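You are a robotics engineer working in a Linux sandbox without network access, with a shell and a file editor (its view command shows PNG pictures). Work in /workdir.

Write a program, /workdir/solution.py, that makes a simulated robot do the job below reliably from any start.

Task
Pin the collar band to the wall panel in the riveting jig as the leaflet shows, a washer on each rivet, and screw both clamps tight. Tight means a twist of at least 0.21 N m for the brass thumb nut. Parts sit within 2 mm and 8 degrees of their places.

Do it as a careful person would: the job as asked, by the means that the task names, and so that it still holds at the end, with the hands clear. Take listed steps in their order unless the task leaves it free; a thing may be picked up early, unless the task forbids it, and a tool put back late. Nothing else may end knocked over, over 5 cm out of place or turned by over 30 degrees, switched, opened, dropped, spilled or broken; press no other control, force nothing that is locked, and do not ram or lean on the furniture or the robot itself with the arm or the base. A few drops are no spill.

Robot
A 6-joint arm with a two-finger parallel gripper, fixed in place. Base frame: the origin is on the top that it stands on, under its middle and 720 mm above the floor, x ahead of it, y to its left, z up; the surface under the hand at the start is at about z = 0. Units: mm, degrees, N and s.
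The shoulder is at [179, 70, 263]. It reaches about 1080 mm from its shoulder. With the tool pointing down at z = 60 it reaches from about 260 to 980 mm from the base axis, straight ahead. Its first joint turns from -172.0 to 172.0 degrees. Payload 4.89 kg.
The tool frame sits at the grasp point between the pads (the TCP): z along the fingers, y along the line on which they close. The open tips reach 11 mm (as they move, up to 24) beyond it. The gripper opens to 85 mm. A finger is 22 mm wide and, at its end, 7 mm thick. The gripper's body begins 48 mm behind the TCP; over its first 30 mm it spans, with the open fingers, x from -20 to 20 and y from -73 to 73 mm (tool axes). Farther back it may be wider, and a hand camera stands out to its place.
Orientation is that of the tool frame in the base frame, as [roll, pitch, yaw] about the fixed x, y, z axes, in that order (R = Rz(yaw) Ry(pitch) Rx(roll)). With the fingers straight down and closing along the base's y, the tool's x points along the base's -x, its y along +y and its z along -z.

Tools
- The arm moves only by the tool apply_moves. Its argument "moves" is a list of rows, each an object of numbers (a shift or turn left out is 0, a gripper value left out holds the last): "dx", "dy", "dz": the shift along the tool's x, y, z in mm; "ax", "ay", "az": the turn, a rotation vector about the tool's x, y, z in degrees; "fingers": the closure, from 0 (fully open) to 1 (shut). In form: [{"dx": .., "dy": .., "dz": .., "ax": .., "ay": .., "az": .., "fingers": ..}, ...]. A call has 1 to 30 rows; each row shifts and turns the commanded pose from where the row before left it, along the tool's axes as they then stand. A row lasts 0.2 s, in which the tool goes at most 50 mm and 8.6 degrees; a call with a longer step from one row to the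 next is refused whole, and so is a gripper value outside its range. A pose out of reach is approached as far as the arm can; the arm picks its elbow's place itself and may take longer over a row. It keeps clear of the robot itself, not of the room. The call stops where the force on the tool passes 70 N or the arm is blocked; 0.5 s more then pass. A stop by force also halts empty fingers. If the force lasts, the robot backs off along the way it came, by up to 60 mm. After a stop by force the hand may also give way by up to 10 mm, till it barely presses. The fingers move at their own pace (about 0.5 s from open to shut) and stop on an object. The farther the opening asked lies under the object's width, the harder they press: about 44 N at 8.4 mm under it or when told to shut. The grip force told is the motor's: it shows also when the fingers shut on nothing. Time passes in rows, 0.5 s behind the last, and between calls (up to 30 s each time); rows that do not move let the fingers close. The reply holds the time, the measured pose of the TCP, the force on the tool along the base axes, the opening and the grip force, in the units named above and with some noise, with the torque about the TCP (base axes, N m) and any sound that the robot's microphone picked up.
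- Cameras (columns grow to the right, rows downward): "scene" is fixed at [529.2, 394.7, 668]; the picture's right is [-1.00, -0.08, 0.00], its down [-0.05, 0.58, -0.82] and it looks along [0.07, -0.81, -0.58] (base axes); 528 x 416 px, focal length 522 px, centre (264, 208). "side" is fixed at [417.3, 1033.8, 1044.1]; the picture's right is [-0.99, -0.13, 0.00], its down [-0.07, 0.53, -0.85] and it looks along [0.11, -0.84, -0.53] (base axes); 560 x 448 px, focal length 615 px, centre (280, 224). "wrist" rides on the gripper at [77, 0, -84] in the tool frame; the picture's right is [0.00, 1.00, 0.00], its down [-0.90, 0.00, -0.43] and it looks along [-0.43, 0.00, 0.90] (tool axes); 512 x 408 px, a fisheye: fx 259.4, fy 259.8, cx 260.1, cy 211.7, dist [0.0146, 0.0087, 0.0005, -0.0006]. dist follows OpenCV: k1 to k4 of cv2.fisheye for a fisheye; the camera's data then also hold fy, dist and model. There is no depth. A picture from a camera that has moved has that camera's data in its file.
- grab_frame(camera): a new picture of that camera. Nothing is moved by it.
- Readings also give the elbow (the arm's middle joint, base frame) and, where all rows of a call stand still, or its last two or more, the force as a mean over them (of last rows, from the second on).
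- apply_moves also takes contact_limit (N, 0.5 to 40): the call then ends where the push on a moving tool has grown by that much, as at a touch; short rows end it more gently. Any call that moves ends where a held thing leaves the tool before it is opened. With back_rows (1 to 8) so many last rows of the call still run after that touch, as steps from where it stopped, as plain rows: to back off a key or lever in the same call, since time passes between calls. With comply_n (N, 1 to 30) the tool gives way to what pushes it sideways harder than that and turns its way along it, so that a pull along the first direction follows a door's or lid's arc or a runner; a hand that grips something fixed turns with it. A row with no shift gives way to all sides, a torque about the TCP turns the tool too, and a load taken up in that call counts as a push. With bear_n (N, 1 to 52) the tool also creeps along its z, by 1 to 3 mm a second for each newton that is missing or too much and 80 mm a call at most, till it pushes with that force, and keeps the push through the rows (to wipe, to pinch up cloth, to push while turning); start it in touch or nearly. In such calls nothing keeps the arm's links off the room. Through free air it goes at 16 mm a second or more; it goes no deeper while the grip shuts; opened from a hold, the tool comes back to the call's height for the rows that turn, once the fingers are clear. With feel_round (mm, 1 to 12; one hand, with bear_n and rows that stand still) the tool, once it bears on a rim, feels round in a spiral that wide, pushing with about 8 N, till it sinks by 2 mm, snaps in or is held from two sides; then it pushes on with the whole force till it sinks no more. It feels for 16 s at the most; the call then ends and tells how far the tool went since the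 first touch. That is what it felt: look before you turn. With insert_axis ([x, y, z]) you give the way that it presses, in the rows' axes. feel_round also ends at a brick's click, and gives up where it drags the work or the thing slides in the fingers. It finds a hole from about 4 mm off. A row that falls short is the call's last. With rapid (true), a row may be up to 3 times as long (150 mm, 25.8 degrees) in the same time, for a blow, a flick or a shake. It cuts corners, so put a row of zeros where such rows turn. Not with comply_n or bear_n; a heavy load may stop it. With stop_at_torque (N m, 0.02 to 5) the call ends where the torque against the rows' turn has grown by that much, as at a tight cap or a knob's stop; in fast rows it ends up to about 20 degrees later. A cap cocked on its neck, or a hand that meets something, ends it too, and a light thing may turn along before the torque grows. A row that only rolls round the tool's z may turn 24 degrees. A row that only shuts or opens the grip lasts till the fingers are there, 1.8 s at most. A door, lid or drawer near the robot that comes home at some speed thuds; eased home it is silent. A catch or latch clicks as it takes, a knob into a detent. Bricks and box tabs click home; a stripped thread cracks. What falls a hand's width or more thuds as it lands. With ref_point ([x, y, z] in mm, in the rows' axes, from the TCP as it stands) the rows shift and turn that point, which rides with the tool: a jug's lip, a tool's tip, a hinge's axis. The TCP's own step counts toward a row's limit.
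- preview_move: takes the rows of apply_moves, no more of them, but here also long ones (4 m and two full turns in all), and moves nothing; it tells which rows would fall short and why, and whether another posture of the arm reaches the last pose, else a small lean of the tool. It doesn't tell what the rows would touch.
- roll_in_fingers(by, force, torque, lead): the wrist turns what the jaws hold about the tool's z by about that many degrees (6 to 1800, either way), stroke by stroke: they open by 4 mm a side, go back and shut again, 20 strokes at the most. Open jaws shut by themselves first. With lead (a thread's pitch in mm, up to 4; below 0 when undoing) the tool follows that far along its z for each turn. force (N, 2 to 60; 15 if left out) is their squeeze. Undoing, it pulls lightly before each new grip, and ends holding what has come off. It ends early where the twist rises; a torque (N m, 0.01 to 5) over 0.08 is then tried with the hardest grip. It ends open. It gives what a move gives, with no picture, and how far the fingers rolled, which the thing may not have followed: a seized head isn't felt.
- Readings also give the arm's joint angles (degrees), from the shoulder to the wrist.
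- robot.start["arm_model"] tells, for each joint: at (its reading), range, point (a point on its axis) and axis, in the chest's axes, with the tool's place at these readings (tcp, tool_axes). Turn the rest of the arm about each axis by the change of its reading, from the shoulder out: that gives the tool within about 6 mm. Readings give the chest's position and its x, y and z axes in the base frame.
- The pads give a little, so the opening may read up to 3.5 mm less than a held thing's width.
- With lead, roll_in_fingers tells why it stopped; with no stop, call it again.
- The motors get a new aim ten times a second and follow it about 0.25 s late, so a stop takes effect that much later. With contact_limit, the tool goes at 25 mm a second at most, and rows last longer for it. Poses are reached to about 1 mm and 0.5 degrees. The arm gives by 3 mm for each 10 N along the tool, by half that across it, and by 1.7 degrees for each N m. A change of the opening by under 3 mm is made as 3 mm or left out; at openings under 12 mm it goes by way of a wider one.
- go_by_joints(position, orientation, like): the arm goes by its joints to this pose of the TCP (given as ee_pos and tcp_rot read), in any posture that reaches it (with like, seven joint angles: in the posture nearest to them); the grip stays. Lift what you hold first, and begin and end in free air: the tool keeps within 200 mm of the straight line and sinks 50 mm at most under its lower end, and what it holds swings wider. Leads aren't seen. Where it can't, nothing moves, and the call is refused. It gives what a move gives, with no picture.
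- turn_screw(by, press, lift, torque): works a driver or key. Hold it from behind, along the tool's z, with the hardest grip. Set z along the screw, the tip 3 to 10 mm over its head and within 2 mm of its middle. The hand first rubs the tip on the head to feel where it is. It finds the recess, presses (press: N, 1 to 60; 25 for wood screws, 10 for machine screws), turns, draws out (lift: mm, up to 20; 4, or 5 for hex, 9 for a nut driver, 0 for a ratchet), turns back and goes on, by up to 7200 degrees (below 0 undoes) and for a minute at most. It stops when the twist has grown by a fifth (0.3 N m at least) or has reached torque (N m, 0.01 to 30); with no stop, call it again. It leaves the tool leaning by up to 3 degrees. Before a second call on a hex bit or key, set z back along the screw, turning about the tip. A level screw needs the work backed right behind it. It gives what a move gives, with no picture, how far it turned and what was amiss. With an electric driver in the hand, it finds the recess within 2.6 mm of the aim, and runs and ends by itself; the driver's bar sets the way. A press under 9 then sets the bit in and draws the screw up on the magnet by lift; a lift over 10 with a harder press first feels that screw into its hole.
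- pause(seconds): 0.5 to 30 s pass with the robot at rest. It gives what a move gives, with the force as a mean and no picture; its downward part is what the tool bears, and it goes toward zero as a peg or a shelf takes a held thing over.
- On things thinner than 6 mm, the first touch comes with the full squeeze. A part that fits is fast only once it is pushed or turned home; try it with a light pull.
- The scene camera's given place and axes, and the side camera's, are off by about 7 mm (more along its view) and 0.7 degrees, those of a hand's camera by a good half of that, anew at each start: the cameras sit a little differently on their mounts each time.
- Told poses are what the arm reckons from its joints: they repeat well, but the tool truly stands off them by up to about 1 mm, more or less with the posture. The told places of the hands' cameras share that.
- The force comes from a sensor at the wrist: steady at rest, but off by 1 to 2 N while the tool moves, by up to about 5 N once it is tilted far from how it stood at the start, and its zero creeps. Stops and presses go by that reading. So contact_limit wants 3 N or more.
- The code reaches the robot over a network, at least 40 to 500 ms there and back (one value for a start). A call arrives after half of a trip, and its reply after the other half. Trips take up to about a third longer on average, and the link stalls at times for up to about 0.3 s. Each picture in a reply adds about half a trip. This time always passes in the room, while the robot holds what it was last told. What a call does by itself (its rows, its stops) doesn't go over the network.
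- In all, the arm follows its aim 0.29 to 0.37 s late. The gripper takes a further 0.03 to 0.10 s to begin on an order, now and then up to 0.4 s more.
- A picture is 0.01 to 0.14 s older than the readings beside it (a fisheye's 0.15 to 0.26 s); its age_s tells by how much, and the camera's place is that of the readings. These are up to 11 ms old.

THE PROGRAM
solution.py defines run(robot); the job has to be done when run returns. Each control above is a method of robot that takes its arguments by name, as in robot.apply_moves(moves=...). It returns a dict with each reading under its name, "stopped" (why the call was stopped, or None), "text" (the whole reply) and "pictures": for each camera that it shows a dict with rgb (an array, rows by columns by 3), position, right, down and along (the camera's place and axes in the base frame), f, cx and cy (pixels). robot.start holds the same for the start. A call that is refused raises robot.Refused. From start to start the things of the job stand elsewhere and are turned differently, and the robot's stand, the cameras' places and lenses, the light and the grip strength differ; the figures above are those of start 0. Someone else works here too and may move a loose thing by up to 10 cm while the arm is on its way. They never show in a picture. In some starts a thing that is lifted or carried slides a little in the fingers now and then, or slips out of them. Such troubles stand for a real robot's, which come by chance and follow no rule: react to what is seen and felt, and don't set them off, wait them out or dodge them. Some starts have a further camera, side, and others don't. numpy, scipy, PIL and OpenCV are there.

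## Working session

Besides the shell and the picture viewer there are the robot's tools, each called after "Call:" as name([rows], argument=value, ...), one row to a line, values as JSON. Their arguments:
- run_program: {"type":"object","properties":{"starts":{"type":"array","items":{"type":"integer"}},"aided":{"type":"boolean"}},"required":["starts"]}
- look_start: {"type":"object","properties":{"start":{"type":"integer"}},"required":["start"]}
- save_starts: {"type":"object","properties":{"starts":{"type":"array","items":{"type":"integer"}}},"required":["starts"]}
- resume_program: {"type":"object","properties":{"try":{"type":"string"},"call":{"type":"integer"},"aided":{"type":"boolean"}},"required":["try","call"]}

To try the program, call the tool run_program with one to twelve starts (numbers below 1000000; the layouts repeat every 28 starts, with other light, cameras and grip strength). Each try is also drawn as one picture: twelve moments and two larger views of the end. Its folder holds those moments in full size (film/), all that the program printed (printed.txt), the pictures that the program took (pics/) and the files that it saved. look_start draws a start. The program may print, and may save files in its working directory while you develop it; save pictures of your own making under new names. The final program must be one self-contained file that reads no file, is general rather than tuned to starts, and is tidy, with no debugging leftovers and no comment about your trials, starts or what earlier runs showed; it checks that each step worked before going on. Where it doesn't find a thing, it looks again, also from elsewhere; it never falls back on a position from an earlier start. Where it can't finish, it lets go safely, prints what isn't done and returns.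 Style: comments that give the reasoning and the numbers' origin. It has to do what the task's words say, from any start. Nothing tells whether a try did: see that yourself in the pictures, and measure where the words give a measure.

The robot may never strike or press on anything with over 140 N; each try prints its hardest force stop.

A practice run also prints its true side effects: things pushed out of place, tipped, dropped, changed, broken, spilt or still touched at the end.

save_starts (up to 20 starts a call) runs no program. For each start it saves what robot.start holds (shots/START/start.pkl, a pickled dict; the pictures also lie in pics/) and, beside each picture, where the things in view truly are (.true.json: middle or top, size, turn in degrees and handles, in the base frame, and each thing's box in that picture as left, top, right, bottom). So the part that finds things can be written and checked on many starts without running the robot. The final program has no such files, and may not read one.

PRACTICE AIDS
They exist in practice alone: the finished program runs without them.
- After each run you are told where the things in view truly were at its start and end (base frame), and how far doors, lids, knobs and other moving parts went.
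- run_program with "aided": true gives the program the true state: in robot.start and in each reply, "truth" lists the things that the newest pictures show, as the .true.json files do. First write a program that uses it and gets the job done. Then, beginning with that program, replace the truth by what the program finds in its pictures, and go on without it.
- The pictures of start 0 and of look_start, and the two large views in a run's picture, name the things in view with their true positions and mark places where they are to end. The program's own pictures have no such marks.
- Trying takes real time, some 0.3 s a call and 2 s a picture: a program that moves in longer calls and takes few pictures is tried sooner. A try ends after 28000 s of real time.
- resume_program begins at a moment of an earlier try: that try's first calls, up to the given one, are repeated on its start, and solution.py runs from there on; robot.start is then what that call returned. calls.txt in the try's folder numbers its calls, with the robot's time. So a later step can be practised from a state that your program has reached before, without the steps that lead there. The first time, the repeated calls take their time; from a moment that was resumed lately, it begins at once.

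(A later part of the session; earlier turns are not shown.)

```bash
cd /workdir && cat src/50_cell.py src/60_grasps.py
```

```text
# ---------------------------------------------------------------------------
# The cell: what is where, and how to move and look without touching it
# ---------------------------------------------------------------------------

OVER_JIG = 0, 17, JIG_TOP + 1
# Two rounds of places to look at, on the board's frame; the second lies between and round the first.
SURVEYS = (((-300, 100), (-280, -40), (-60, -50), (170, -50), (360, -50), (360, 140), (170, 140), (-60, 140)),
           ((-170, 130), (-170, -110), (50, -130), (260, -130), (450, -100), (450, 60), (270, 50), (440, 220), (260, 220),
            (50, 200)))


def seats(board):
    """The leaflet's steps in their order: each part as it sits when it is in place."""
    return ([Thing(RIVET, board @ shift(x, 0, POCKET_FLOOR)) for x in POCKETS]
            + [Thing(PANEL, board @ shift(z=JIG_TOP)), Thing(BAND, board @ shift(z=JIG_TOP + SHEET))]
            + [Thing(WASHER, board @ shift(x, 0, JIG_TOP + 2 * SHEET)) for x in POCKETS]
            + [Thing(CLAMP, board @ shift(x, 0, JIG_TOP) @ turn(Z * heading((-x, 0)))) for x in STUDS]
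            + [Thing(NUT, board @ shift(x, 0, JIG_TOP + CLAMP_HIGH)) for x in STUDS])


class Cell:
    def __init__(self, robot):
        self.robot, self.arm = robot, Arm(robot)
        self.mount = np.eye(4)   # the hand camera's true place in its told frame
        self.board = None
        self.leaflet = shift(-45, 190)   # on the board's frame; till it is found, as far out as it could stand
        self.fixtures, self.loose, self.steps, self.seated = [], [], [], []
        self.load = None         # the part in the fingers, in the tool frame
        wrist = robot.start["pictures"]["wrist"]
        self.eye = carry(inverse(self.arm.pose), wrist["position"])

    def set_board(self, board):
        self.board, self.steps = board, seats(board)
        self.fixtures = ([Thing(BENCH, board), Thing(WALLS, board), Thing(LEAFLET, board @ self.leaflet)]
                         + [Thing(shape, board) for shape in (BOARD, JIG, POSTS, WOODWORK)]
                         + [Thing(STAND, np.eye(4)), Thing(PLATE, np.eye(4))])

    @property
    def things(self):
        return self.fixtures + self.seated + self.loose

    @property
    def open_steps(self):
        return [step for step in self.steps if step not in self.seated]

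    @property
    def missing(self):
        return {step.shape for step in self.open_steps}

    def room(self, t, gap, within, load=None):
        """The clearance of the hand and its load at a pose; 0 if the arm can't stand there."""
        solved = self.arm.solve(t)
        if solved is None:
            return 0.0
        # The links are up to 55 mm in radius, and nothing on the bench but the leaflet is over 65 mm high.
        links = np.linspace(solved[1][:, 0], solved[1][:, 1], 6).reshape(-1, 3)
        if links[:, 2].min() < 120 or any(thing.clearance(links, 60) < 60 for thing in self.fixtures[1:3]):
            return 0.0
        # The robot itself keeps some 15 mm off its plate, and stops short of a pose that doesn't.
        hand, plate = Thing(hand_shape(round(gap)), t), self.fixtures[-1]
        if plate.clearance(links, 72) < 72 or hand.gap_to(plate, 15) < 15:
            return 0.0
        for mover in [hand] + ([Thing(load.shape, t @ load.pose)] if load else []):
            for thing in self.things:
                if within > 0:
                    within = mover.gap_to(thing, within)
        return within

    def route(self, goal):
        """Legs of poses to the goal that keep clear of everything: direct, else higher or with a detour.

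        A turn of the hand may need more reach than either end does, so one detour draws the arm in for it."""
        start, gap = self.arm.pose, self.arm.gap
        need = 0.7 * min(self.room(t, gap, 14, self.load) for t in (start, goal))
        inward = shift(*100 * unit((self.arm.hub - goal[:3, 3]) * (1, 1, 0)))
        far = np.linalg.norm((goal - start)[:2, 3]) > 70   # on long ways, pass over parts that are not known yet
        for height in (85 * far, 105, 130, 200, 350):
            first, last = (raised(t, max(height - t[2, 3], 0)) for t in (start, goal))
            over_jig = shift(*carry(self.board, OVER_JIG)[:2], max(height, 130)) @ hand_down(heading(goal[:3, 0]))
            drawn_in = [raised(inward @ t, max(105 - t[2, 3], 0)) for t in (first, last)]
            for detour in ([], drawn_in, [over_jig]):
                stops = [start, first, *detour, last, goal]
                legs = [self.arm.path(a, b) for a, b in zip(stops, stops[1:]) if not np.allclose(a, b)]
                if (all(legs) and all(self.room(t, gap, need, self.load) >= need for t in halved(sum(legs, [start]))[1:-1])
                        and self.arm.gets_through(sum(legs, []) or [goal])):
                    return legs
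        return None

    def travel(self, goal):
        legs = self.route(goal)
        if legs is None:
            raise Trouble("there is no free way for the hand")
        self.arm.follow([t for leg in legs for t in leg + leg[-1:]], rest=1)
        if np.linalg.norm(self.arm.pose[:3, 3] - goal[:3, 3]) > 4:
            raise Trouble("the hand fell short of its goal")

    def picture(self):
        return View(self.robot.grab_frame(camera="wrist")["pictures"]["wrist"], self.arm.pose, self.arm.gap, self.mount)

    def look_at(self, point, distance, unlike=(), yaws=range(0, 360, 15), sights=((20, 0), (12, 28), (12, -28), (-8, 0))):
        """A picture of the point from the nearest free place that differs from the earlier views.

        A sight is where the point lies for the camera: degrees towards the fingers and sideways."""
        start, options = self.arm.pose, []
        for yaw, pitch, (inward, sideways) in itertools.product(yaws, (0, -20, 20, 40), sights):
            sight = carry(turn(-Y * inward) @ turn(X * sideways), Z)
            t = shift(*point) @ hand_down(yaw + heading(self.board[:3, 0]), pitch) @ shift(*-(self.eye + distance * sight))
            direction = t[:3, :3] @ sight
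            apart = min([angle(direction, point - view.eye) for view in unlike], default=90)
            options.append((rows_between(start, t) + max(35 - apart, 0) + max(angle(direction, -Z) - 35, 0)
                            + abs(pitch) / 10 + abs(inward - 20) / 20, t))
        for _, t in sorted(options, key=lambda option: option[0]):
            in_sight = not any(thing.hides(point[None], carry(t, self.eye))[0] for thing in self.fixtures[:5])
            if in_sight and self.room(t, self.arm.gap, 15, self.load) >= 15 and self.route(t):
                self.travel(t)
                return self.picture()
        return None

    def find_board(self):
        """Finds the board and the hand camera's error, then the leaflet and the loose parts."""
        pictures = self.robot.start["pictures"]
        for _ in range(3):
            views = self.measure_jig([View(pictures["scene"]), View(pictures["wrist"], self.arm.pose, self.arm.gap)])
            if views:
                break
            pictures = {name: self.robot.grab_frame(camera=name)["pictures"][name] for name in ("scene", "wrist")}
        else:
            raise Trouble("the jig is not to be seen")
        around = self.survey(SURVEYS[0])
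        self.calibrate(views + around, (5, 3, 2, 1.5))
        self.leaflet = search_leaflet(views + around, self.board)
        self.set_board(self.board)
        self.scan(views[1:] + around, self.board[:3, 3], 900)

    def measure_jig(self, glimpses):
        """Finds the jig roughly in these views, then exactly from above and from three sides.

        Returns the new views, or None if its edges don't bear it out: a true fit has nine tenths of
        them, a false one a tenth."""
        self.set_board(search_board(glimpses, (100, 0), 900, np.arange(0, 360, 3), 10))
        views = [self.look_at(carry(self.board, OVER_JIG), 380, sights=[(12, 0)], yaws=(90, 270))]
        if views[0] is None:
            return None
        for cell, reach, yaws in ((5, 90, np.arange(-8, 8.1, 1)), (2, 10, np.arange(-1, 1.1, 0.5))):
            self.set_board(search_board(views, self.board[:2, 3], reach, heading(self.board[:3, 0]) + yaws, cell))
        facing = heading(self.board[:3, :3].T @ self.arm.pose[:3, 0])
        onward = 90 if self.arm.state["joint angles"][6] > 0 else -90   # the way in which the last joint has room
        for k in range(3):
            views += filter(None, [self.look_at(carry(self.board, OVER_JIG), 210, sights=[(15, 0)], yaws=[facing + k * onward])])
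        return views if np.mean(self.calibrate(views, (16, 12, 8, 5, 3, 2, 1.5))) > 0.6 else None

    def survey(self, spots):
        """Pictures of the board and the bench round it."""
        views = []
        for x, y in spots:
            point = carry(self.board, (x, y, 20))
            views.append(self.look_at(point, 250, sights=[(8, 0)], yaws=(90, 270)) or self.look_at(point, 250))
        return [view for view in views if view]

    def calibrate(self, views, reaches):
        """Fits the board's place and the camera's mount. Each view may be off by the arm's 0.3 mm."""
        def arrange(n):
            things = [Thing(s, self.board @ nudge(n[:6])) for s in (JIG, POSTS)]
            return [(things[0], view, shift(*own) @ view.told @ self.mount @ nudge(n[6:12]), things[1:])
                    for view, own in zip(views, n[12:].reshape(-1, 3))]

        numbers, shares = fit_edges(arrange, [10, 10, 0, 0, 0, 3, 4, 4, 6, 0.5, 0.5, 0.5] + [0.3] * 3 * len(views), reaches)
        self.set_board(self.board @ nudge(numbers[:6]))
        self.mount = self.mount @ nudge(numbers[6:12])
        for view in views:
            view.mount(self.mount)
        return shares

    def scan(self, views, middle, radius, doubted=()):
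        """Brings what is known of the loose parts round a point up to what the views show; returns the new finds.

        A part stays if no view shows its place or, unless it is doubted, if its edges are still there."""
        def within(point):
            return (np.linalg.norm((point - middle)[:2]) < radius
                    and inside(carry(inverse(self.board), point), ((-560, -280, -5), (560, 340, 80)), np.zeros(3)))

        def stays(thing):
            showing = [view for view in views if view.shows(thing.middle[None] + 3 * Z, self.fixtures)[0]]
            if not within(thing.middle) or not showing:
                return True
            others = [other for other in self.things if other is not thing]
            return thing.rests and thing not in doubted and fit_level(thing, showing, others, (2, 1.5))[1] > 0.75 * thing.fit

        self.loose = [thing for thing in self.loose if stays(thing)]
        known = self.things + [Thing(shape, self.board) for shape in TRIM]
        for view in views:
            take_tint(view, self.board, known)
        found = find_parts(views, known, self.missing, within, 2 if radius > 200 else 12)
        self.loose += found
        return found


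def halved(poses):
    """The poses, with one half way between each two."""
    middles = [pose((a[:3, 3] + b[:3, 3]) / 2, a[:3, :3]) for a, b in zip(poses, poses[1:])]
    return [t for pair in zip(poses, middles) for t in pair] + poses[-1:]


# ---------------------------------------------------------------------------
# Choosing how to take a part and where to bring it
# ---------------------------------------------------------------------------

# A way to pinch a part, in its own frame: the point between the pads, the directions in which they
# may close, the width there, how far the fingertips go below the point, how far the point lies
# towards the camera (which then sees the part past the pads), the tilts about the closing line at
# which the part can be laid down (None: only as it lay), and a cost.
Pinch = collections.namedtuple("Pinch", "point across width depth forward lays cost spare", defaults=(4.5,))
ROUND = [carry(turn(Z * a), X) for a in range(0, 360, 15)]
LENGTHWISE = carry(turn(-Y * 100), X)   # the level direction from head to tip of a lying rivet
PINCHES = {
    RIVET: [Pinch((0, 0, z), ROUND, 6, depth, forward, (0, 100, -100), cost) for z, depth, forward, cost in
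            ((15, 6.5, 4, 0), (17, 4.5, 5, 2), (13, 3.8, 0, 3), (15, 3.45, 0, 6), (18, 2.95, 0, 12), (17, 3.1, 7, 16), (17, 3.1, -7, 16))]
    + [Pinch((0, 0, 17), ROUND, 6, 3.1, 0, (0, 100, -100), 30, 2.6)]
    + [Pinch((0, 0, 0.75), ROUND, 12, 4, forward, (None,), 40, spare) for forward in (0, 7, -7) for spare in (4.5, 2.6)]
    + [Pinch((0, 0, 10.3), (LENGTHWISE, -LENGTHWISE), 22, 3.8, forward, (None,), 50) for forward in (0, 7, -7)],
    WASHER: [Pinch((0, 0, 0.8), ROUND, 16.3, 7.5, 2, (0,), 0)],
    NUT: [Pinch((0, 0, z), ROUND, 27.4, depth, 0, (0, 90, -90), cost)
          for z, depth, cost in ((9.5, 4.5, 0), (12, 4.5, 4), (9.5, 2.5, 5), (12, 2, 12))],
    CLAMP: [Pinch((x, 0, z), (Y, -Y), 22, depth, 0, (0,), abs(x + 3) + cost)
            for x in (-3, 5, -12, -20) for z, depth, cost in ((8.5, 4.5, 0), (11, 3, 8))]
    + [Pinch((-1.2, 0, 8.5), (X, -X), 51.6, 4.5, forward, (0, 90, -90), 40 + abs(forward)) for forward in (0, 6, -6)],
    PANEL: [Pinch((x, 68.25, 11), (Y, -Y), SHEET, 7.5, 0, (0,), abs(x) / 2) for x in range(-80, 81, 20)],
    BAND: [Pinch((x, -20.25, 9.5), (Y, -Y), SHEET, 6, 0, (0,), abs(x) / 2) for x in range(-80, 81, 10)],
}
PITCHES = -40, 56   # beyond these the camera, or the box opposite it, hangs lower than the fingertips
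WASHER_DROP = 8.5   # the fingertips reach under a washer, so it is let go this much above its seat
HOVER = 32.0        # from this high the camera sees the part under the fingertips

# hand is the tool's pose at the grasp; goal is the part's pose where it is let go, its seat if final.
Plan = collections.namedtuple("Plan", "pinch hand goal final")


def opening(pinch):
    """The gap for taking and letting go."""
    return max(pinch.width + 2 * pinch.spare, 11)


def grasps(thing):
    """(cost, pinch, tool pose) for every way of taking a thing, whether there is room or not."""
    for pinch in PINCHES[thing.shape]:
        for y in np.array(pinch.across) @ thing.pose[:3, :3].T:
            if abs(y[2]) > 0.6:
                continue
            z = unit(y * y[2] - Z)
            plumb = pose(carry(thing.pose, pinch.point), np.column_stack([np.cross(y, z), y, z]))
            own = heading((-thing.pose[:3, 2] @ z, -thing.pose[:3, 2] @ plumb[:3, 0]))
            for pitch in [own] + [p for p in (0, 15, -15, 25, -30, -36, 35, 42, 48, 55) if abs(p - own) > 8]:
                if PITCHES[0] <= pitch <= PITCHES[1]:
                    # A pitched pad dips a corner. The point then lies in the middle of that corner.
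                    sine, cosine = abs(np.sin(np.radians(pitch))), np.cos(np.radians(pitch))
                    from_side = min(pinch.depth / (2 * sine + 1e-9), 11)
                    from_tip = (pinch.depth - from_side * sine) / cosine
                    x = pinch.forward if abs(pitch) < 10 else np.sign(pitch) * (from_side - 11)
                    hand = plumb @ turn(Y * pitch) @ shift(-x, 0, from_tip - tip_reach(pinch.width))
                    yield pinch.cost + abs(pitch - own) / 2 + max(-pitch, 0) / 2 + 20 * abs(y[2]), pinch, hand


def fit_cost(cell, hand, pinch):
    """Infinite if the open hand can't come straight down to this pose; else more for less room."""
    if cell.arm.solve(hand, 12) is None or cell.arm.solve(raised(hand, HOVER + 20), 12) is None:
        return np.inf
    room = 4.0
    for height in (2, 12, HOVER):
        room = cell.room(raised(hand, height), opening(pinch), room)
        if room < 2:
            return np.inf
    return 5 * (4 - room) + max(abs(cell.arm.solve(hand)[0][5]) - 120, 0) / 10


def cheapest(options, extra):
    """The options (cost, ...) with extra(option) added, in order; that is worked out only as needed."""
    waiting = []
    for option in sorted(options, key=lambda option: option[0]) + [(np.inf,)]:
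        waiting.sort(key=lambda entry: entry[0])
        while waiting and waiting[0][0] <= option[0]:
            yield waiting.pop(0)
        cost = option[0] + extra(option) if np.isfinite(option[0]) else np.inf
        if np.isfinite(cost):
            waiting.append((cost, *option[1:]))


def seatable(thing, hand):
    """Can the thing go to its seat in this grasp? A nut is then rolled about the tool's axis, so both have to agree."""
    askew = angle(thing.pose[:3, 2], -hand[:3, 2])
    return askew < {NUT: 1, PANEL: 60, BAND: 60}.get(thing.shape, 31) and thing.tilt < (10 if thing.shape.round else 40)


def seating(cell, thing, pinch, hand, seat):
    """The seat, spun to suit the hand if the part is round; None if the hand has no room there."""
    back, seat = inverse(thing.pose) @ hand, raised(seat, WASHER_DROP * (thing.shape is WASHER))
    goals = [seat @ turn(Z * a) for a in (range(0, 360, 15) if thing.shape.round else (0,))]
    options = [(np.linalg.norm(turn_of(inverse(hand) @ goal @ back)) / 40, goal) for goal in goals]
    return next((goal for _, goal in cheapest(options, lambda option: fit_cost(cell, option[1] @ back, pinch))), None)


def free_spots(cell, thing):
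    """Places on the board or the bench where the thing can lie well clear of all else, nearest first."""
    others = [other for other in cell.things[1:] if other is not thing and other.shape is not BOARD]
    spots = [carry(cell.board, (x, y, BOARD_TOP if -116 < y < 184 else 0))
             for x in range(-380, 381, 40) for y in (-190, -85, 105, 130, 155, 250)]
    margin = 30 + (0 if thing.shape in SHEETS else thing.shape.radius)
    for spot in sorted(spots, key=lambda spot: np.linalg.norm(spot - thing.middle)):
        if 380 < np.linalg.norm((spot - cell.arm.hub)[:2]) < 800 \
                and all(other.clearance(spot[None] + 6 * Z, margin) >= margin for other in others):
            yield spot


def laying(thing, pinch, hand, lay):
    """How to set a thing so held on level ground with that tilt: (cost, the hand's pose over the spot).

    It may be let go up to 4 mm high and 26 degrees short of that tilt (a rivet rights itself from 38);
    else the cost is infinite."""
    hold = inverse(hand) @ thing.pose
    wanted = np.degrees(np.arcsin(hand[2, 0])) if lay is None else wrap(lay - heading((-hold[2, 2], -hold[0, 2])))
    pitch = np.clip(wanted, PITCHES[0] + 6, PITCHES[1] - 6)
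    over = hand_down(0, pitch) @ shift(*-carry(hold, thing.shape.middle))
    lowest = carry(over @ hold, thing.shape.corners)[:, 2].min()
    drop = max(lowest + 0.5 - carry(over, hand_shape(round(pinch.width)).corners)[:, 2].min(), 0)
    cost = abs(wanted - pitch) + 4 * drop if abs(wanted - pitch) < 26 and drop < 4 else np.inf
    return cost, raised(over, drop - lowest)


def lying_places(cell, thing, pinch, hand, over, spot):
    """The poses that the thing can get at that spot, with room for the hand to set it down."""
    hold = inverse(hand) @ thing.pose
    options = [(abs(wrap(yaw - heading(hand[:3, 0]))) / 30, shift(*spot) @ turn(Z * yaw) @ over) for yaw in range(0, 360, 30)]
    for _, there in cheapest(options, lambda option: fit_cost(cell, option[1], pinch)):
        lifted = Thing(thing.shape, raised(there @ hold, 6))
        if all(lifted.gap_to(other, 5) >= 5 for other in cell.things if other is not thing):
            yield there @ hold


def usable_grasps(cell, thing, suits):
    """(cost, pinch, tool pose) for the grasps that suit and have room, best first.

    Grasps that differ only in a round part's spin lead to the same places; one of each kind will do."""
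    kinds = set()

    def kind(hand):
        return tuple(np.round((inverse(hand) @ thing.pose)[:3, 2 * thing.shape.round:] * 5).astype(int).flat)

    def extra(option):
        _, pinch, hand = option
        shut = Thing(hand_shape(round(pinch.width + 1.6)), hand)   # the pads must meet the part at the pinch alone
        if kind(hand) in kinds or shut.clearance(carry(thing.pose, thing.shape.edge), 1) == 0:
            return np.inf
        return fit_cost(cell, hand, pinch)

    options = [(cost + rows_between(cell.arm.pose, hand) / 6, pinch, hand) for cost, pinch, hand in grasps(thing) if suits(pinch, hand)]
    for cost, pinch, hand in cheapest(options, extra):
        if kind(hand) not in kinds:
            kinds.add(kind(hand))
            yield cost, pinch, hand


def direct_plans(cell, thing, seat):
    for _, pinch, hand in usable_grasps(cell, thing, lambda _, hand: seatable(thing, hand)):
        goal = seating(cell, thing, pinch, hand, seat)
        if goal is not None:
            yield Plan(pinch, hand, goal, True)


def moving_plans(cell, thing, upright, leads_on):
    """Ways to set the thing down at a free spot, upright or else not, in a pose for which leads_on() holds."""
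    def lays(pinch, hand):
        for lay in pinch.lays:
            if (lay == 0) == upright:
                cost, over = laying(thing, pinch, hand, lay)
                if np.isfinite(cost):
                    yield cost, over

    ways = [(cost + more, pinch, hand, over) for cost, pinch, hand in usable_grasps(cell, thing, lambda *grasp: any(lays(*grasp)))
            for more, over in lays(pinch, hand)]
    spots = list(itertools.islice(free_spots(cell, thing), 16))
    for _, pinch, hand, over in sorted(ways, key=lambda way: way[0])[:10]:
        places = ((spot, goal) for spot in spots
                  for goal in itertools.islice(lying_places(cell, thing, pinch, hand, over, spot), 1 if upright else 6))
        for spot, goal in itertools.islice(places, 16):
            stood = shift(*spot) @ turn(Z * heading(goal[:3, 0])) @ shift(*-thing.shape.middle[:2])
            if leads_on(Thing(thing.shape, stood if upright else goal)):
                yield Plan(pinch, hand, goal, False)
                break


def plans(cell, thing, seat):
    """Ways to bring a thing on, best first: straight to its seat, if it is given one; else upright to a
    spot from where it can go there; else on its side to a spot from where it can be stood up."""
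    if seat is not None:
        yield from direct_plans(cell, thing, seat)
    yield from moving_plans(cell, thing, True, lambda stood: seat is None or any(direct_plans(cell, stood, seat)))
    yield from moving_plans(cell, thing, False, lambda laid: any(moving_plans(cell, laid, True, lambda stood: True)))
```

```bash
cd /workdir && cat src/70_handling.py src/80_job.py dev/trace.py dev/survtest.py dev/smoke.py build.sh
```

```text
# ---------------------------------------------------------------------------
# Handling one part
# ---------------------------------------------------------------------------

LEAD = 1.25         # the pitch of the M8 studs
SNUG = 0.15         # N m; a twist that the weakest grip reaches, and no nut that runs freely
# 0.21 N m count as tight, and the wrist's reading is good to 0.02. The first torque leaves half as much
# again in hand. The pads slip at 0.011 N m for each newton of grip, so a weak grip has to do with less.
TORQUES = 0.32, 0.28, 0.24
NUT_ENTRY = 3.5     # a nut drops this far over the stud's end before the thread meets
SEARCH = (0, 0), (0, 0), (0.7, 0), (-0.7, 0), (0, 0.7), (0, -0.7)   # aims for one attempt after the other


def entry_height(shape, goal):
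    """How far above its goal a part meets what guides it: the pocket's rim, the rivets' tips, the stud's end."""
    guide = JIG_TOP if shape is RIVET else STUD_TOP if shape in (CLAMP, NUT) else POCKET_FLOOR + RIVET_LENGTH
    return guide - goal[2, 3] - 3 * (shape is CLAMP)   # the clamp's hole begins 3 mm above its heel


def guided_points(shape):
    """The points of a part that have to meet their counterparts: the end holes, the clamp's hole and tail."""
    return [(-80, 0, 0), (80, 0, 0)] if shape in SHEETS else [(0, 0, 0), (-21, 0, 0)] if shape is CLAMP else [(0, 0, 0), (0, 0, 20)]


class Hand(Cell):
    def __init__(self, robot):
        super().__init__(robot)
        self.pinch = self.origin = self.empty_gap = None   # how the load is held, and where it came from
        self.touched = False   # whether the present try may have moved anything

    def inspect(self, thing):
        """The thing as close pictures from two sides show it, or from three if it doesn't stand."""
        views, sheet = [], thing.shape in SHEETS
        for count in range(3):
            views += filter(None, [self.look_at(thing.middle + 4 * Z, 215 if sheet else 160, views)])
            if count and views:
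                self.loose.remove(thing)
                same = [t for t in self.scan(views, thing.middle, 80 if sheet else 40) if t.shape is thing.shape]
                if not same:   # its colour may be lost in glare or shade while its edges are plain to see
                    same = [t for t in [refine([thing], views, self.things, 0)] if t and t.rests and t.fit > 0.7]
                    self.loose += same
                if not same:
                    raise Trouble(f"the {thing.shape.name} is not where it was seen")
                thing = min(same, key=lambda other: np.linalg.norm(other.middle - thing.middle))
                if thing.rests and thing.tilt < 10:
                    break
        return thing

    def take(self, thing, plan):
        """Takes a part, after a last look from straight over the grasp, and lifts it."""
        arm, name = self.arm, thing.shape.name
        arm.open_to(opening(plan.pinch))
        self.travel(raised(plan.hand, HOVER))
        seen, share = fit_level(thing, [self.picture()], [other for other in self.things if other is not thing])
        note("confirm", np.round(seen.middle - thing.middle, 1), round(share, 2), round(thing.fit, 2))
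        if share < 0.55 * thing.fit:
            raise Trouble(f"the {name} is no longer where it was")
        hand, self.touched = seen.pose @ inverse(thing.pose) @ plan.hand, True
        tips = [(x, 0, tip_reach(plan.pinch.width)) for x in (-11, 11)] + [(0, 0, 0)]
        if not arm.lower(raised(hand, 9), 3, 6, tips):
            arm.settle(raised(hand, 3), tips)
            arm.lower(hand, 1, 4, tips)
        note("down", arm.state["stopped"], np.round((inverse(hand) @ arm.pose)[:3, 3], 1))
        if arm.over(hand) > 1.8:
            raise Trouble(f"the fingers met something beside the {name}")
        off = (inverse(arm.pose) @ hand)[:3, 3] * (1, 0, 1)   # the pads centre the part along y
        asked = plan.pinch.width - 2.8 if thing.shape is WASHER else 0   # a hard grip on its rim may flip a washer
        arm.open_to(asked)
        note("shut", arm.gap, arm.state["grasp_force"], arm.state["contact_force"])
        if not max(plan.pinch.width - 3.5, asked + 0.6 + (asked > 0)) < arm.gap < plan.pinch.width + 2:
            raise Trouble(f"the fingers shut to {arm.gap:.0f} mm on the {name}")
        self.loose.remove(thing)
        self.load = Thing(thing.shape, shift(*off) @ inverse(hand) @ seen.pose)
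        self.pinch, self.origin, self.empty_gap = plan.pinch, seen.pose, (asked + arm.gap) / 2
        arm.lift(HOVER)
        self.check_grip()

    def holds(self):
        return self.load is not None and self.empty_gap < self.arm.gap < self.pinch.width + 2

    def check_grip(self):
        if not self.holds():
            raise Trouble(f"the {self.load.shape.name} slipped out of the fingers")

    def check_load(self, view):
        """Fits the part in the fingers, where its weight may have drawn it down.

        One view can't tell that from a shift towards the camera. The grasp is good to half a
        millimetre, so whatever goes beyond that is put down to a slide."""
        shape, centre = self.load.shape, shift(*carry(self.load.pose, self.pinch.point))
        centre[:3, :3] = bend(Z, view.hand[:3, :3].T @ -Z)[:3, :3]
        fits = []
        for slide in np.arange(5) * 1.7:
            def held(n):
                return Thing(shape, centre @ shift(z=slide) @ nudge(n) @ inverse(centre) @ self.load.pose)

            if shape in SHEETS:   # they are long and heavy, and may swing about the closing line as well
                slack, reaches = (1.5, 0.5, 1, 1.5, 3.5 if slide else 1.5, 1), (5, 4, 3, 2, 1.5) if slide else (3, 2, 1.5)
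            else:
                slack, reaches = (0.3, 0.2, 0.8, 0.3, 0.5, 0.3) if slide else (0.5, 0.2, 0.2, 0.3, 0.5, 0.3), (3, 2, 1.5)
            numbers, (share,) = fit_edges(lambda n: [(Thing(shape, view.hand @ held(n).pose), view, view.camera, self.things)],
                                          slack, reaches)
            fits.append((share - 0.08 * (slide > 0) - 0.15 * max(numbers[0] - 0.5, 0), held(numbers)))
            note("  slide", round(slide, 1), np.round(numbers, 1), round(share, 2)) if share < 0.5 or slide == 0 else 0
        merit, load = max(fits, key=lambda fit: fit[0])
        note("load", np.round(load.middle - self.load.middle, 1), round(merit, 2), truth_off(self, load))
        if merit < 0.22:
            raise Trouble(f"the {shape.name} has shifted in the fingers")
        self.load = load

    def anchor(self, view):
        """How far the jig stands off its reckoned place as this view sees it: the arm errs with its posture."""
        marks = [thing for thing in self.fixtures if thing.shape in (JIG, POSTS)]
        others = self.things + ([Thing(self.load.shape, view.hand @ self.load.pose)] if self.load else [])

        def arrange(n):
            return [(Thing(t.shape, shift(*n) @ t.pose), view, view.camera, [o for o in others if o is not t]) for t in marks]

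        numbers, shares = fit_edges(arrange, (0.6, 0.6, 0.3), (3, 2, 1.5))
        note("anchor", np.round(self.board[:3, :3].T @ numbers, 2), np.round(shares, 2))
        return shift(*numbers)

    def aim(self, goal):
        """The hand's pose that brings the load to the goal. A round load keeps the spin that it has."""
        if self.load.shape.round:
            now = self.arm.pose @ self.load.pose
            goal = pose(goal[:3, 3], (bend(now[:3, 2], goal[:3, 2]) @ now)[:3, :3])
        return goal @ inverse(self.load.pose)

    def release(self):
        """Lets go and lifts the hand clear; returns the part as it was let go."""
        thing, self.load = Thing(self.load.shape, self.arm.pose @ self.load.pose), None
        self.arm.open_to(max(opening(self.pinch), self.arm.gap))
        self.arm.lift(HOVER)
        return thing

    def set_down(self, goal):
        """Lowers the load at that pose till it touches, and lets go."""
        hand, points = goal @ inverse(self.load.pose), carry(self.load.pose, guided_points(self.load.shape))
        self.travel(raised(hand, HOVER))
        if not self.arm.lower(raised(hand, 10), 3, 5, points):
            self.arm.lower(raised(hand, -1), 1, 3, points)
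        note("set down", round(self.arm.over(hand), 1), bool(self.arm.state["stopped"]))
        self.loose.append(self.release())

    def insert(self, goal):
        """Brings the load over its goal, sights it and the jig in one picture, and lowers it till it sits."""
        arm, shape = self.arm, self.load.shape
        entry = entry_height(shape, goal)
        self.travel(raised(goal @ inverse(self.load.pose), entry + 12))
        for attempt, offset in enumerate(SEARCH):
            self.check_grip()
            view = self.picture()
            self.check_load(view)
            hand = self.aim(shift(*self.board[:3, :2] @ offset) @ self.anchor(view) @ goal)
            points = carry(self.load.pose, guided_points(shape))
            arm.go(arm.spare_turn(raised(hand, entry + 8), points))
            arm.settle(raised(hand, entry + 2), points)
            note("off", np.round((carry(arm.pose, points) - carry(hand, points))[:, :2] @ self.board[:2, :2], 1).tolist())
            arm.lower(raised(hand, 0 if shape is WASHER else -1.5), 1, 4, points)
            self.check_grip()
            note("in", round(arm.over(hand), 1), "of", round(entry, 1), bool(arm.state["stopped"]), arm.state["contact_force"])
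            sank = False
            if shape in (CLAMP, NUT) and arm.over(hand) > entry - 2:
                # The stud's end is blunt and bears the push, so the hand may feel round for the hole.
                sank = "sank" in (arm.send([{}] * 2, bear_n=8, feel_round=3, insert_axis=(-arm.pose[2, :3]).tolist()) or "")
                if shape is CLAMP and sank:
                    arm.lower(pose(arm.pose[:3, 3] - Z * (arm.over(hand) + 1.5), arm.pose[:3, :3]), 1, 6, points)
                self.check_grip()
                note("felt", round(arm.over(hand), 1), np.round((arm.pose - hand)[:2, 3] @ self.board[:2, :2], 1), arm.state["stopped"])
            # A part that has slid down unseen touches early. A pocket is no deeper than such a slide,
            # so a rivet that touches early again and again is taken to be in it.
            early = {NUT: entry - 2, RIVET: 1.2 * (attempt + 1), WASHER: 4}.get(shape, 5)
            if arm.over(hand) < early or shape is NUT and sank:
                return
            arm.lift(entry + 12 - arm.over(hand))
        raise Trouble(f"the {shape.name} did not go on")

    def roll(self, degrees, torque):
        """Turns the nut in the fingers, stroke by stroke; returns the turns made and why it ended early."""
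        stopped = self.arm.call(self.robot.roll_in_fingers, by=degrees, force=15, torque=torque, lead=np.sign(degrees) * LEAD)
        note("roll", self.arm.state["fingers rolled"], round(self.arm.pose[2, 3], 1), stopped, np.round(self.arm.state["tcp_rot"], 1))
        return abs(self.arm.state["fingers rolled"]) / 360, stopped or ""

    def screw(self, seat):
        """Runs the held nut down its stud, setting the hand true after each two turns, and tightens it.

        It is down if the twist rises after as many turns as the thread is long. Else it is screwed off again."""
        arm = self.arm
        nut, yaw = arm.pose @ self.load.pose, heading(arm.pose[:3, 0])
        thread, turns, ending = STUD_TOP - NUT_ENTRY - seat[2, 3], 0.0, ""
        down = shift(*nut[:2, 3], seat[2, 3] + arm.pose[2, 3] - nut[2, 3]) @ hand_down(yaw)
        while "twist" not in ending and LEAD * turns < thread + 4:
            rolled, ending = self.roll(720, SNUG)
            turns += max(rolled, 0.25)
            arm.go(raised(down, max(nut[2, 3] - seat[2, 3] - LEAD * turns, 0)))
        if "twist" in ending and LEAD * turns > thread - 2:
            return self.tighten(down)
        if not any("come off" in self.roll(-1440, 0.5)[1] for _ in range(3)):
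            self.release()
            raise DeadEnd("a nut goes neither down its stud nor off it")
        raise Trouble("the nut did not run down its stud")

    def tighten(self, hand):
        """Turns the snug nut on with the hardest grip till the wrist feels one of the torques."""
        for torque in TORQUES:
            self.arm.go(hand @ turn(-Z * 20))
            self.arm.open_to(0)
            stopped = self.arm.send([{"az": 1.5}] * 30, stop_at_torque=torque)
            note("tighten", torque, self.arm.state["grasp_force"], stopped, self.arm.state["torque"])
            if "torque" in (stopped or ""):
                return
            self.arm.open_to(opening(self.pinch))
        print(f"Not done: the fingers slip on a nut before its twist reaches {TORQUES[-1]} N m.")

    def sits(self, thing, views):
        """Do the views show the thing within 2 mm of its seat?"""
        others = [other for other in self.things if other is not thing]
        for view in views:
            expected = Thing(thing.shape, self.anchor(view) @ thing.pose)
            seen, share = fit_level(expected, [view], others, (3, 2, 1.5))
            off = np.abs(carry(seen.pose, guided_points(thing.shape)) - carry(expected.pose, guided_points(thing.shape))).max()
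            note("sits", thing.shape.name, round(off, 1), round(share, 2))
            if share > 0.45 and off < 2:
                return True
        return False


# ---------------------------------------------------------------------------
# The job
# ---------------------------------------------------------------------------

TRIES = 14   # for one part; a lying one takes up to three without any mishap


class Job(Hand):
    def __init__(self, robot):
        super().__init__(robot)
        self.focus = None   # the place of the part that is being worked on
        self.tried = []     # the places of all earlier ones: a part that is still there is tried later, or otherwise

    def on_jig(self, thing):
        return inside(carry(inverse(self.board) @ thing.pose, thing.shape.edge)[:, :2], (JIG.box[0][:2], JIG.box[1][:2]), 0).any()

    def tried_at(self, thing):
        return sum(np.linalg.norm(place - thing.middle) < 15 for place in self.tried)

    def choose(self, shape):
        """The part to take next: whatever lies in the way on the jig, else the likeliest of that shape."""
        for look in range(3):
            wanted = [t for t in self.loose if t.shape is shape or self.on_jig(t)]
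            if wanted:
                return max(wanted, key=lambda t: 3 * self.on_jig(t) + t.fit + t.rests - t.tilt / 100 - self.tried_at(t))
            note("survey", look)
            # It may have passed for something else, so all that is known of the loose parts is in doubt.
            self.scan(self.survey(SURVEYS[1 - look % 2]), self.board[:3, 3], 900, self.loose)
        raise Trouble(f"no loose {shape.name} is to be seen")

    def advance(self, step):
        """Brings a part to the step's seat, or to a spot where it can be taken better."""
        thing = self.choose(step.shape)
        self.focus, self.touched = thing.middle, False
        skipped = self.tried_at(thing)
        self.tried.append(thing.middle)
        thing = self.inspect(thing)
        options = list(itertools.islice(plans(self, thing, step.pose if thing.shape is step.shape else None), skipped + 1))
        if not options:
            raise Trouble(f"the fingers have no room at the {thing.shape.name}")
        plan = options[skipped % len(options)]
        note("==", thing.shape.name, np.round(carry(inverse(self.board), thing.middle), 1), round(thing.tilt), getattr(thing,'info','edges'), plan.final, plan.pinch.cost, round(np.degrees(np.arcsin(plan.hand[2, 0]))))
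        self.take(thing, plan)
        if not plan.final:
            self.set_down(plan.goal)
            return
        self.insert(plan.goal)
        if step.shape is NUT:
            self.screw(step.pose)   # its turns and its torque show that it sits
        self.release()
        if step.shape is not NUT and not self.is_there(step, [self.picture()]):
            raise Trouble(f"the {step.shape.name} does not sit in its place")
        self.seated.append(step)
        self.loose = [thing for thing in self.loose if thing.shape in self.missing]   # any others were mistaken

    def is_there(self, step, views):
        """Do these views show the part in its seat, or else two closer ones?"""
        return self.sits(step, views) or self.sits(step, self.two_views(step.middle, 170))

    def two_views(self, point, distance, **options):
        views = []
        for _ in range(2):
            views += filter(None, [self.look_at(point, distance, views, **options)])
        return views

    def review(self):
        """Looks at the jig from two sides. Which of the next seats are taken, are the rivets and washers
        that lie open still there, and does anything lie about?"""
        middle = carry(self.board, OVER_JIG)
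        views = self.two_views(middle, 190, sights=[(12, 0), (-5, 0)], yaws=(90, 270))
        for step in [s for s in self.open_steps if s.shape is self.open_steps[0].shape is not NUT]:
            if self.sits(step, views):
                self.seated.append(step)
        topmost = RIVET if all(thing.shape is RIVET for thing in self.seated) else WASHER
        for step in [s for s in self.seated if s.shape is topmost]:
            if not self.is_there(step, views):
                self.seated.remove(step)
        self.scan(views, middle, 190)

    def let_go(self):
        """Puts back what the hand holds, and lifts it clear."""
        if self.holds():
            self.arm.lift(HOVER)
            self.set_down(self.origin)
        elif self.load or self.arm.pose[2, 3] < 90:
            self.load = None
            self.arm.open_to(min(max(self.arm.gap + 6, 13), 85))
            self.arm.lift(HOVER)

    def recover(self):
        """Empties the hand and looks round the part that gave trouble; if that may have changed the jig, at that too."""
        self.let_go()
        self.scan(self.two_views(self.focus, 230, sights=[(8, 0)]), self.focus, 150)
        if self.touched or np.linalg.norm(self.focus - carry(self.board, OVER_JIG)) < 130:
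            self.review()

    def assemble(self):
        self.find_board()
        self.focus = carry(self.board, OVER_JIG)
        tries, shaken = collections.Counter(), False
        while self.open_steps:
            step = self.open_steps[0]
            tries[step] += 1
            if tries[step] > TRIES:
                raise DeadEnd(f"{TRIES} tries did not bring a {step.shape.name} to its place")
            try:
                if shaken:
                    self.recover()
                    shaken = False
                if step in self.open_steps[:1]:
                    self.advance(step)
                if not self.open_steps or step.shape is RIVET and self.open_steps[0].shape is PANEL:
                    self.review()
            except Trouble as trouble:
                note("TROUBLE", trouble, np.round(carry(inverse(self.board), self.focus)))
                shaken = True


def run(robot):
    job = Job(robot)
    try:
        job.assemble()
    except (Trouble, DeadEnd) as trouble:
        print("Stopped:", trouble)
        print("Not in place:", ", ".join(step.shape.name for step in job.open_steps) or "all parts")
        try:
            job.let_go()
        except Trouble as trouble:
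            print("The hand could not get clear:", trouble)
            robot.apply_moves(moves=[{"fingers": 0.5}])


import pickle,time,traceback,sys
LOG=[];SHOTS=[];CELL=[]
def note(*a):
    t=CELL[0].arm.state['time'] if CELL else 0
    LOG.append(f"{t:5.0f} c{NCALL[0]} p{len(SHOTS)} "+' '.join(str(x) for x in a).replace('np.float64','').replace('\n',' | '))
    open('log.txt','w').write('\n'.join(LOG)+'\n')
def _pack(t): return t and (t.shape.name,t.pose.copy())
NCALL=[0]
def _picture(self):
    if not CELL: CELL.append(self)
    g=self.robot.grab_frame(camera='wrist');p=g['pictures']['wrist'];NCALL[0]+=1;f=sys._getframe(1)
    th=f.f_locals.get('thing') if f.f_code.co_name=='take' else f.f_locals.get('step')
    SHOTS.append(dict(name=f.f_code.co_name,pic=p,hand=self.arm.pose,gap=self.arm.gap,mount=self.mount,board=self.board,leaflet=self.leaflet,truth=g.get('truth'),thing=_pack(th),call=NCALL[0],
        load=_pack(self.load),loose=[_pack(t) for t in self.loose],seated=[_pack(t) for t in self.seated]))
    return View(p,self.arm.pose,self.arm.gap,self.mount)
Cell.picture=_picture
_call=Arm.call
def _counted(self,control,**k):
    NCALL[0]+=1;r=_call(self,control,**k)
    if r and 'as much as was asked' not in r or 'sound' in self.state['text']: note('STOP',r,self.gap,self.state['text'].split(']]')[-1][:150] if 'sound' in self.state['text'] else '')
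    return r
Arm.call=_counted
def truth_off(cell,load):
    t=Thing(load.shape,cell.arm.pose@load.pose)
    c=[x for x in SHOTS[-1]['truth'] or [] if x['name'].endswith(load.shape.name)]
    if not c: return ''
    x=min(c,key=lambda x:np.linalg.norm(x['centre']-t.middle))
    return f"true {np.round(cell.arm.pose[:3,:3].T@(x['centre']-t.middle),1)} tilt {x['tilt']}/{t.tilt:.0f}"
_run=run
def run(robot):
    np.set_printoptions(suppress=True,linewidth=200)
    t0=time.time()
    try: _run(robot)
    except Exception: note(traceback.format_exc()[-900:]);print(traceback.format_exc()[-300:])
    pickle.dump(SHOTS,open('shots.pkl','wb'))
    print('seated',len(CELL[0].seated),'sim',round(CELL[0].arm.state['time']),'real',round(time.time()-t0),'pics',len(SHOTS),'troubles',sum('TROUBLE' in l for l in LOG))
"""Finder on the survey pictures of past runs, against the truth."""
exec(open('dev/lib.py').read())
from multiprocessing import Pool
def one(run):
    V=shots(run);c=cell_at(run,V[13]);vs=V[2:13];c.loose=[]
    for v in vs: v.mount(c.mount)
    c.scan(vs,c.board[:3,3],900)
    truth={}
    for v in vs:
        for t in v.truth or []: truth[t['name'],tuple(np.round(np.array(t['centre'])/8))]=t
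    left=list(c.loose);out=[];seen=[]
    for t in truth.values():
        k=t['name'].split()[-1]
        if k not in SH or any(np.linalg.norm(np.array(t['centre'])-s)<4 for s in seen): continue
        seen.append(np.array(t['centre']))
        m=[f for f in left if f.shape.name==k and np.linalg.norm(f.middle-t['centre'])<12]
        if m: left.remove(m[0])
        else: out.append(f"MISS {k} {inb(c,t['centre']).round()} t{t['tilt']}")
    return run[4:]+' '+'; '.join(out+[f"EXTRA {f.shape.name} {inb(c,f.middle).round()}" for f in left])
runs=[r[5:] for p in sys.argv[1:] for r in sorted(glob.glob(f'runs/{p}*'))]
with Pool(2) as p: print('\n'.join(r for r in p.map(one,runs,1) if 'MISS' in r or 'EXTRA' in r),'\n',len(runs))
exec(open('dev/lib.py').read())
import time
def note(*a): print('  ',*a) if a[0] in('load','roll','in') else 0
run='016_start59';V=shots(run)
done=set()
for i,v in enumerate(V):
    if v and v.name=='insert' and v.load.shape not in done:
        done.add(v.load.shape);c=cell_at(run,v)
        c.pinch=min(PINCHES[v.load.shape],key=lambda p:np.linalg.norm(carry(c.load.pose,p.point)[:2])+0.01*p.cost);c.empty_gap=v.gap-.4
        c.picture=lambda:v;f=c.robot;f.st['finger_gap']=v.gap;f.st['stopped']=None;step=c.open_steps[0]
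        n=[0]
        def roll(by,**k):
            n[0]+=1;f.st=dict(f.st,**{'fingers rolled':by if n[0]<4 else 5,'stopped':None if n[0]<4 else 'twist'});return f.st
        f.roll_in_fingers=roll;c.tighten=lambda h:print('tighten')
        goal=v.hand@v.load.pose;goal=raised(goal,step.pose[2,3]-goal[2,3]+WASHER_DROP*(step.shape is WASHER))
        print(step.shape.name);t=time.time();c.insert(goal)
        if step.shape is NUT: c.screw(step.pose)
        c.release();c.focus=step.middle;c.touched=True
        if step.shape in(RIVET,NUT): c.recover()
        print(round(time.time()-t,1),len(c.seated))
c=cell_at(run,V[13]);it=iter(V[1:13]);c.picture=lambda:next(it);c.mount=np.eye(4);c.loose=[];c.arm.state=c.robot.start;c.robot.T=c.robot.T0.copy();c.leaflet=shift(-45,190)
c.robot.start['pictures']['wrist']
c.find_board();print(c.leaflet[:3,3],[t.shape.name for t in c.loose])
#!/bin/sh
cd /workdir && cat src/*.py $1 > solution.py && python3 -c "import ast;ast.parse(open('solution.py').read())" && (python3 -m pyflakes solution.py 2>/dev/null | head)
```

```bash
cd /workdir && cat dev/lib.py dev/fake.py dev/sub.py && time python3 dev/smoke.py
```

```text
import glob,pickle,sys
for f in sorted(glob.glob('/workdir/src/*.py')): exec(compile(open(f).read(),f,'exec'))
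def load(run):
    d=pickle.load(open(glob.glob(f'/workdir/runs/{run}*/data.pkl')[0],'rb'))
    vs={}
    for s in d['shots']:
        v=View(s['pic'],pose(s['pos'],Rotation.from_euler('xyz',s['rot'],degrees=True).as_matrix()),s['gap']);v.q=s['q'];vs[s['name']]=v
    return d,vs
def crop(v,P,r=40,k=6,label=None,marks=None):
    c=np.round(v.project(P)).astype(int)
    im=cv2.copyMakeBorder(v.rgb[:,:,::-1].astype(np.uint8),r+300,r+300,r+300,r+300,cv2.BORDER_CONSTANT)
    c=np.clip(c,-290,700)
    im=cv2.resize(im[c[1]+300:c[1]+2*r+300,c[0]+300:c[0]+2*r+300],(2*r*k,2*r*k),interpolation=cv2.INTER_CUBIC)
    for px,col in marks or []:
        for q in (px-c+r+0.5)*k-0.5:
            if np.abs(q).max()<1e4: cv2.circle(im,tuple(np.round(q*8).astype(int)),8,col,-1,cv2.LINE_AA,3)
    if label: cv2.putText(im,label,(3,14),0,0.5,(255,255,0),1)
    return im
def sheet(ims,n,name='/workdir/v/a.png'):
    ims=list(ims)+[np.zeros_like(ims[0])]*(-len(ims)%n)
    cv2.imwrite(name,np.vstack([np.hstack(ims[i:i+n]) for i in range(0,len(ims),n)]))
np.set_printoptions(suppress=True,linewidth=170)
DATA=['009_start0','009_start5']+['010_start%d'%n for n in (3,22,6,8,21,12,1,17)]
def load2(run):
    exec(open('/workdir/dev/fake.py').read(),globals())
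    d=pickle.load(open(f'/workdir/runs/{run}/data.pkl','rb'))
    cell=Cell(Fake(int(run.split('start')[1].split('_')[0])%28));cell.set_board(d['board']);cell.mount=d['mount']
    vs=[]
    for s in d['shots']:
        v=View(s['pic'],s['hand'],s['gap'],d['mount']);v.name=s['name'];v.truth=s['truth'];vs.append(v)
    p=[t for t in d['truth'] if 'panel' in t['name']][0]
    d['B']=shift(*p['centre'][:2])@turn(Z*p['yaw'])@shift(297,-107.7)
    return d,cell,vs
def recal(cell,vs):
    cell.calibrate(vs[:12],(5,3,2,1.5))
    for v in vs: v.mount(cell.mount)
SH={'rivet':RIVET,'nut':NUT,'clamp':CLAMP,'washer':WASHER,'panel':PANEL,'band':BAND}
def true_thing(t):
    s=SH[t['name'].split()[-1]]
    return Thing(s,shift(*t['centre'])@turn(Z*(t['yaw']+180*(s is CLAMP)))@(turn(Y*3.3) if s is CLAMP else np.eye(4))@shift(*-s.middle))
def report(found,truth,cell,d,only=None):
    out=[];left=list(found)
    for t in truth:
        k=t['name'].split()[-1]
        if k not in SH or (only and not only(t)): continue
        c=np.array(t['centre'])
        m=[f for f in left if f.shape.name==k and np.linalg.norm(f.middle-c)<12]
        if not m: out.append(f"MISSED {k} {t['centre']} tilt {t['tilt']}");continue
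        f=m[0];left.remove(f);e=f.middle-c
        if np.abs(e).max()>2.2 or abs(f.tilt-t['tilt'])>5 or (t['tilt']<4 and not f.info[3]): out.append(f"{k} {t['centre']} err {np.round(e,1)} tilt {f.tilt:.0f}/{t['tilt']} {f.info}")
    return out+[f"EXTRA {f.shape.name} {np.round(carry(inverse(cell.board),f.middle))} {f.info}" for f in left]
def overlay(v,things,others=(),col=(0,255,0)):
    return [(v.project(carry(t.pose,t.shape.edge[visible_edges(t,v,[o for o in others if o is not t])])),col) for t in things]
def shots(run):
    S=pickle.load(open(f'/workdir/runs/{run}/shots.pkl','rb'));out=[None]
    un=lambda t:t and Thing(SH[t[0]],t[1])
    for s in S:
        v=View(s['pic'],s['hand'],s['gap'],s['mount']);v.name=s['name'];v.truth=s['truth'];v.board=s['board'];v.thing=un(s['thing']);v.load=un(s['load'])
        v.loose=[un(t) for t in s['loose']];v.seated=[un(t) for t in s['seated']]
        v.fixtures=[] if v.board is None else [Thing(x,v.board@(s.get('leaflet',shift(-68,208)) if x is LEAFLET else np.eye(4))) for x in (BENCH, WALLS, LEAFLET, BOARD, JIG, POSTS, WOODWORK)];v.leaflet=s.get('leaflet',shift(-68,208))
        v.held=v.load and Thing(v.load.shape,v.hand@v.load.pose);out.append(v)
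    return out
def show(v,label,r=52,k=3,lines=True):
    ts=[t for t in (v.held,v.thing) if t];c=ts[0].middle if ts and ts[0].shape not in SHEETS else carry(v.hand,(0,0,35))
    al=v.fixtures+v.seated+ts
    return crop(v,c,r,k,label,overlay(v,ts,al)+overlay(v,v.fixtures[4:6],al,(255,0,255)) if lines else None)
def cell_at(run,v,cls=None):
    exec(open('/workdir/dev/fake.py').read(),globals())
    f=Fake(int(run.split('start')[1].split('_')[0])%28);c=(cls or Job)(f);c.leaflet=v.leaflet;c.set_board(v.board);c.mount=inverse(v.told)@v.camera
    c.loose=list(v.loose);c.seated=[s for s in c.steps if any(s.shape is t.shape and np.allclose(s.pose,t.pose) for t in v.seated)];c.load=v.load
    f.T=v.hand.copy();c.arm.state=dict(f.start,ee_pos=list(v.hand[:3,3]),tcp_rot=list(Rotation.from_matrix(v.hand[:3,:3]).as_euler('xyz',degrees=True)),finger_gap=v.gap)
    return c
def note(*a): pass
def truth_off(*a): return ''
def inb(c,p): return np.round(carry(inverse(c.board),p),1)
"""A kinematic stand-in for the robot, for catching plain errors before a run."""
import pickle,json,numpy as np
from scipy.spatial.transform import Rotation
class Fake:
    class Refused(Exception): pass
    def __init__(s,n):
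        s.start=pickle.load(open(f'/workdir/shots/{n}/start.pkl','rb'))
        tr=json.load(open(f'/workdir/shots/{n}/pics/000_scene.true.json'));s.start['truth']=tr if isinstance(tr,list) else tr['things']
        s.st=dict(s.start);s.T=np.eye(4);s.T[:3,3]=s.st['ee_pos'];s.T[:3,:3]=Rotation.from_euler('xyz',s.st['tcp_rot'],degrees=True).as_matrix();s.T0=s.T.copy()
    def apply_moves(s,moves,**k):
        for m in moves:
            d=np.eye(4);d[:3,3]=[m.get(a,0) for a in('dx','dy','dz')];r=[m.get(a,0) for a in('ax','ay','az')]
            assert np.linalg.norm(d[:3,3])<=50 and np.linalg.norm(r)<=8.6,m
            d[:3,:3]=Rotation.from_rotvec(r,degrees=True).as_matrix();s.T=s.T@d
            if 'fingers' in m: s.st['finger_gap']=85*(1-m['fingers'])
        s.st=dict(s.st,ee_pos=list(s.T[:3,3]),tcp_rot=list(Rotation.from_matrix(s.T[:3,:3]).as_euler('xyz',degrees=True)),time=s.st['time']+.2*len(moves)+.8,stopped=None)
        return s.st
    def preview_move(s,moves):
        assert 0<len(moves)<=30
        return dict(text='every row is in reach')
    def grab_frame(s,camera):
        p=dict(s.start['pictures'][camera]);D=s.T@np.linalg.inv(s.T0)
        p['position']=D[:3,:3]@p['position']+D[:3,3]
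        for k in('right','down','along'):p[k]=D[:3,:3]@p[k]
        return dict(pictures={camera:p})
def sub(p,*pairs):
    s=open('/workdir/'+p).read()
    for a,b in pairs:
        assert a in s,(p,a)
        s=s.replace(a,b)
    open('/workdir/'+p,'w').write(s)
rivet
   load [-0.3  0.   0.5] 0.81 
   in -1.5 of 2.4 False [0.0, 0.0, 0.0]
8.0 0
panel
   load [-0.   0.4 -0.5] 0.87 
   in -1.5 of 18.6 False [0.0, 0.0, 0.0]
0.1 5
band
   load [ 0.3  0.6 -0. ] 0.75 
   in -1.7 of 17.2 False [0.0, 0.0, 0.0]
0.1 6
washer
   load [-0.6  0.1 -0.1] 0.89 
   in -0.0 of 7.3 False [0.0, 0.0, 0.0]
0.1 7
clamp
   load [-0.2  0.2 -0.1] 0.7 
   in -1.5 of 22.0 False [0.0, 0.0, 0.0]
0.1 12
nut
   load [0.4 0.5 0.1] 0.68 
   in -1.5 of 11.0 False [0.0, 0.0, 0.0]
   roll 720 71.7 None [180.    0.  164.8]
   roll 720 73.0 None [180.    0.  164.8]
   roll 720 73.0 None [180.    0.  164.8]
   roll 5 73.0 twist [180.    0.  164.8]
tighten
3.6 14
[-76. 205.   0.] ['panel', 'band', 'clamp', 'nut', 'nut', 'rivet', 'washer', 'washer', 'rivet', 'rivet', 'washer', 'rivet', 'washer', 'washer', 'clamp', 'rivet']
real	0m51.947s
user	0m59.826s
sys	0m0.754s
```

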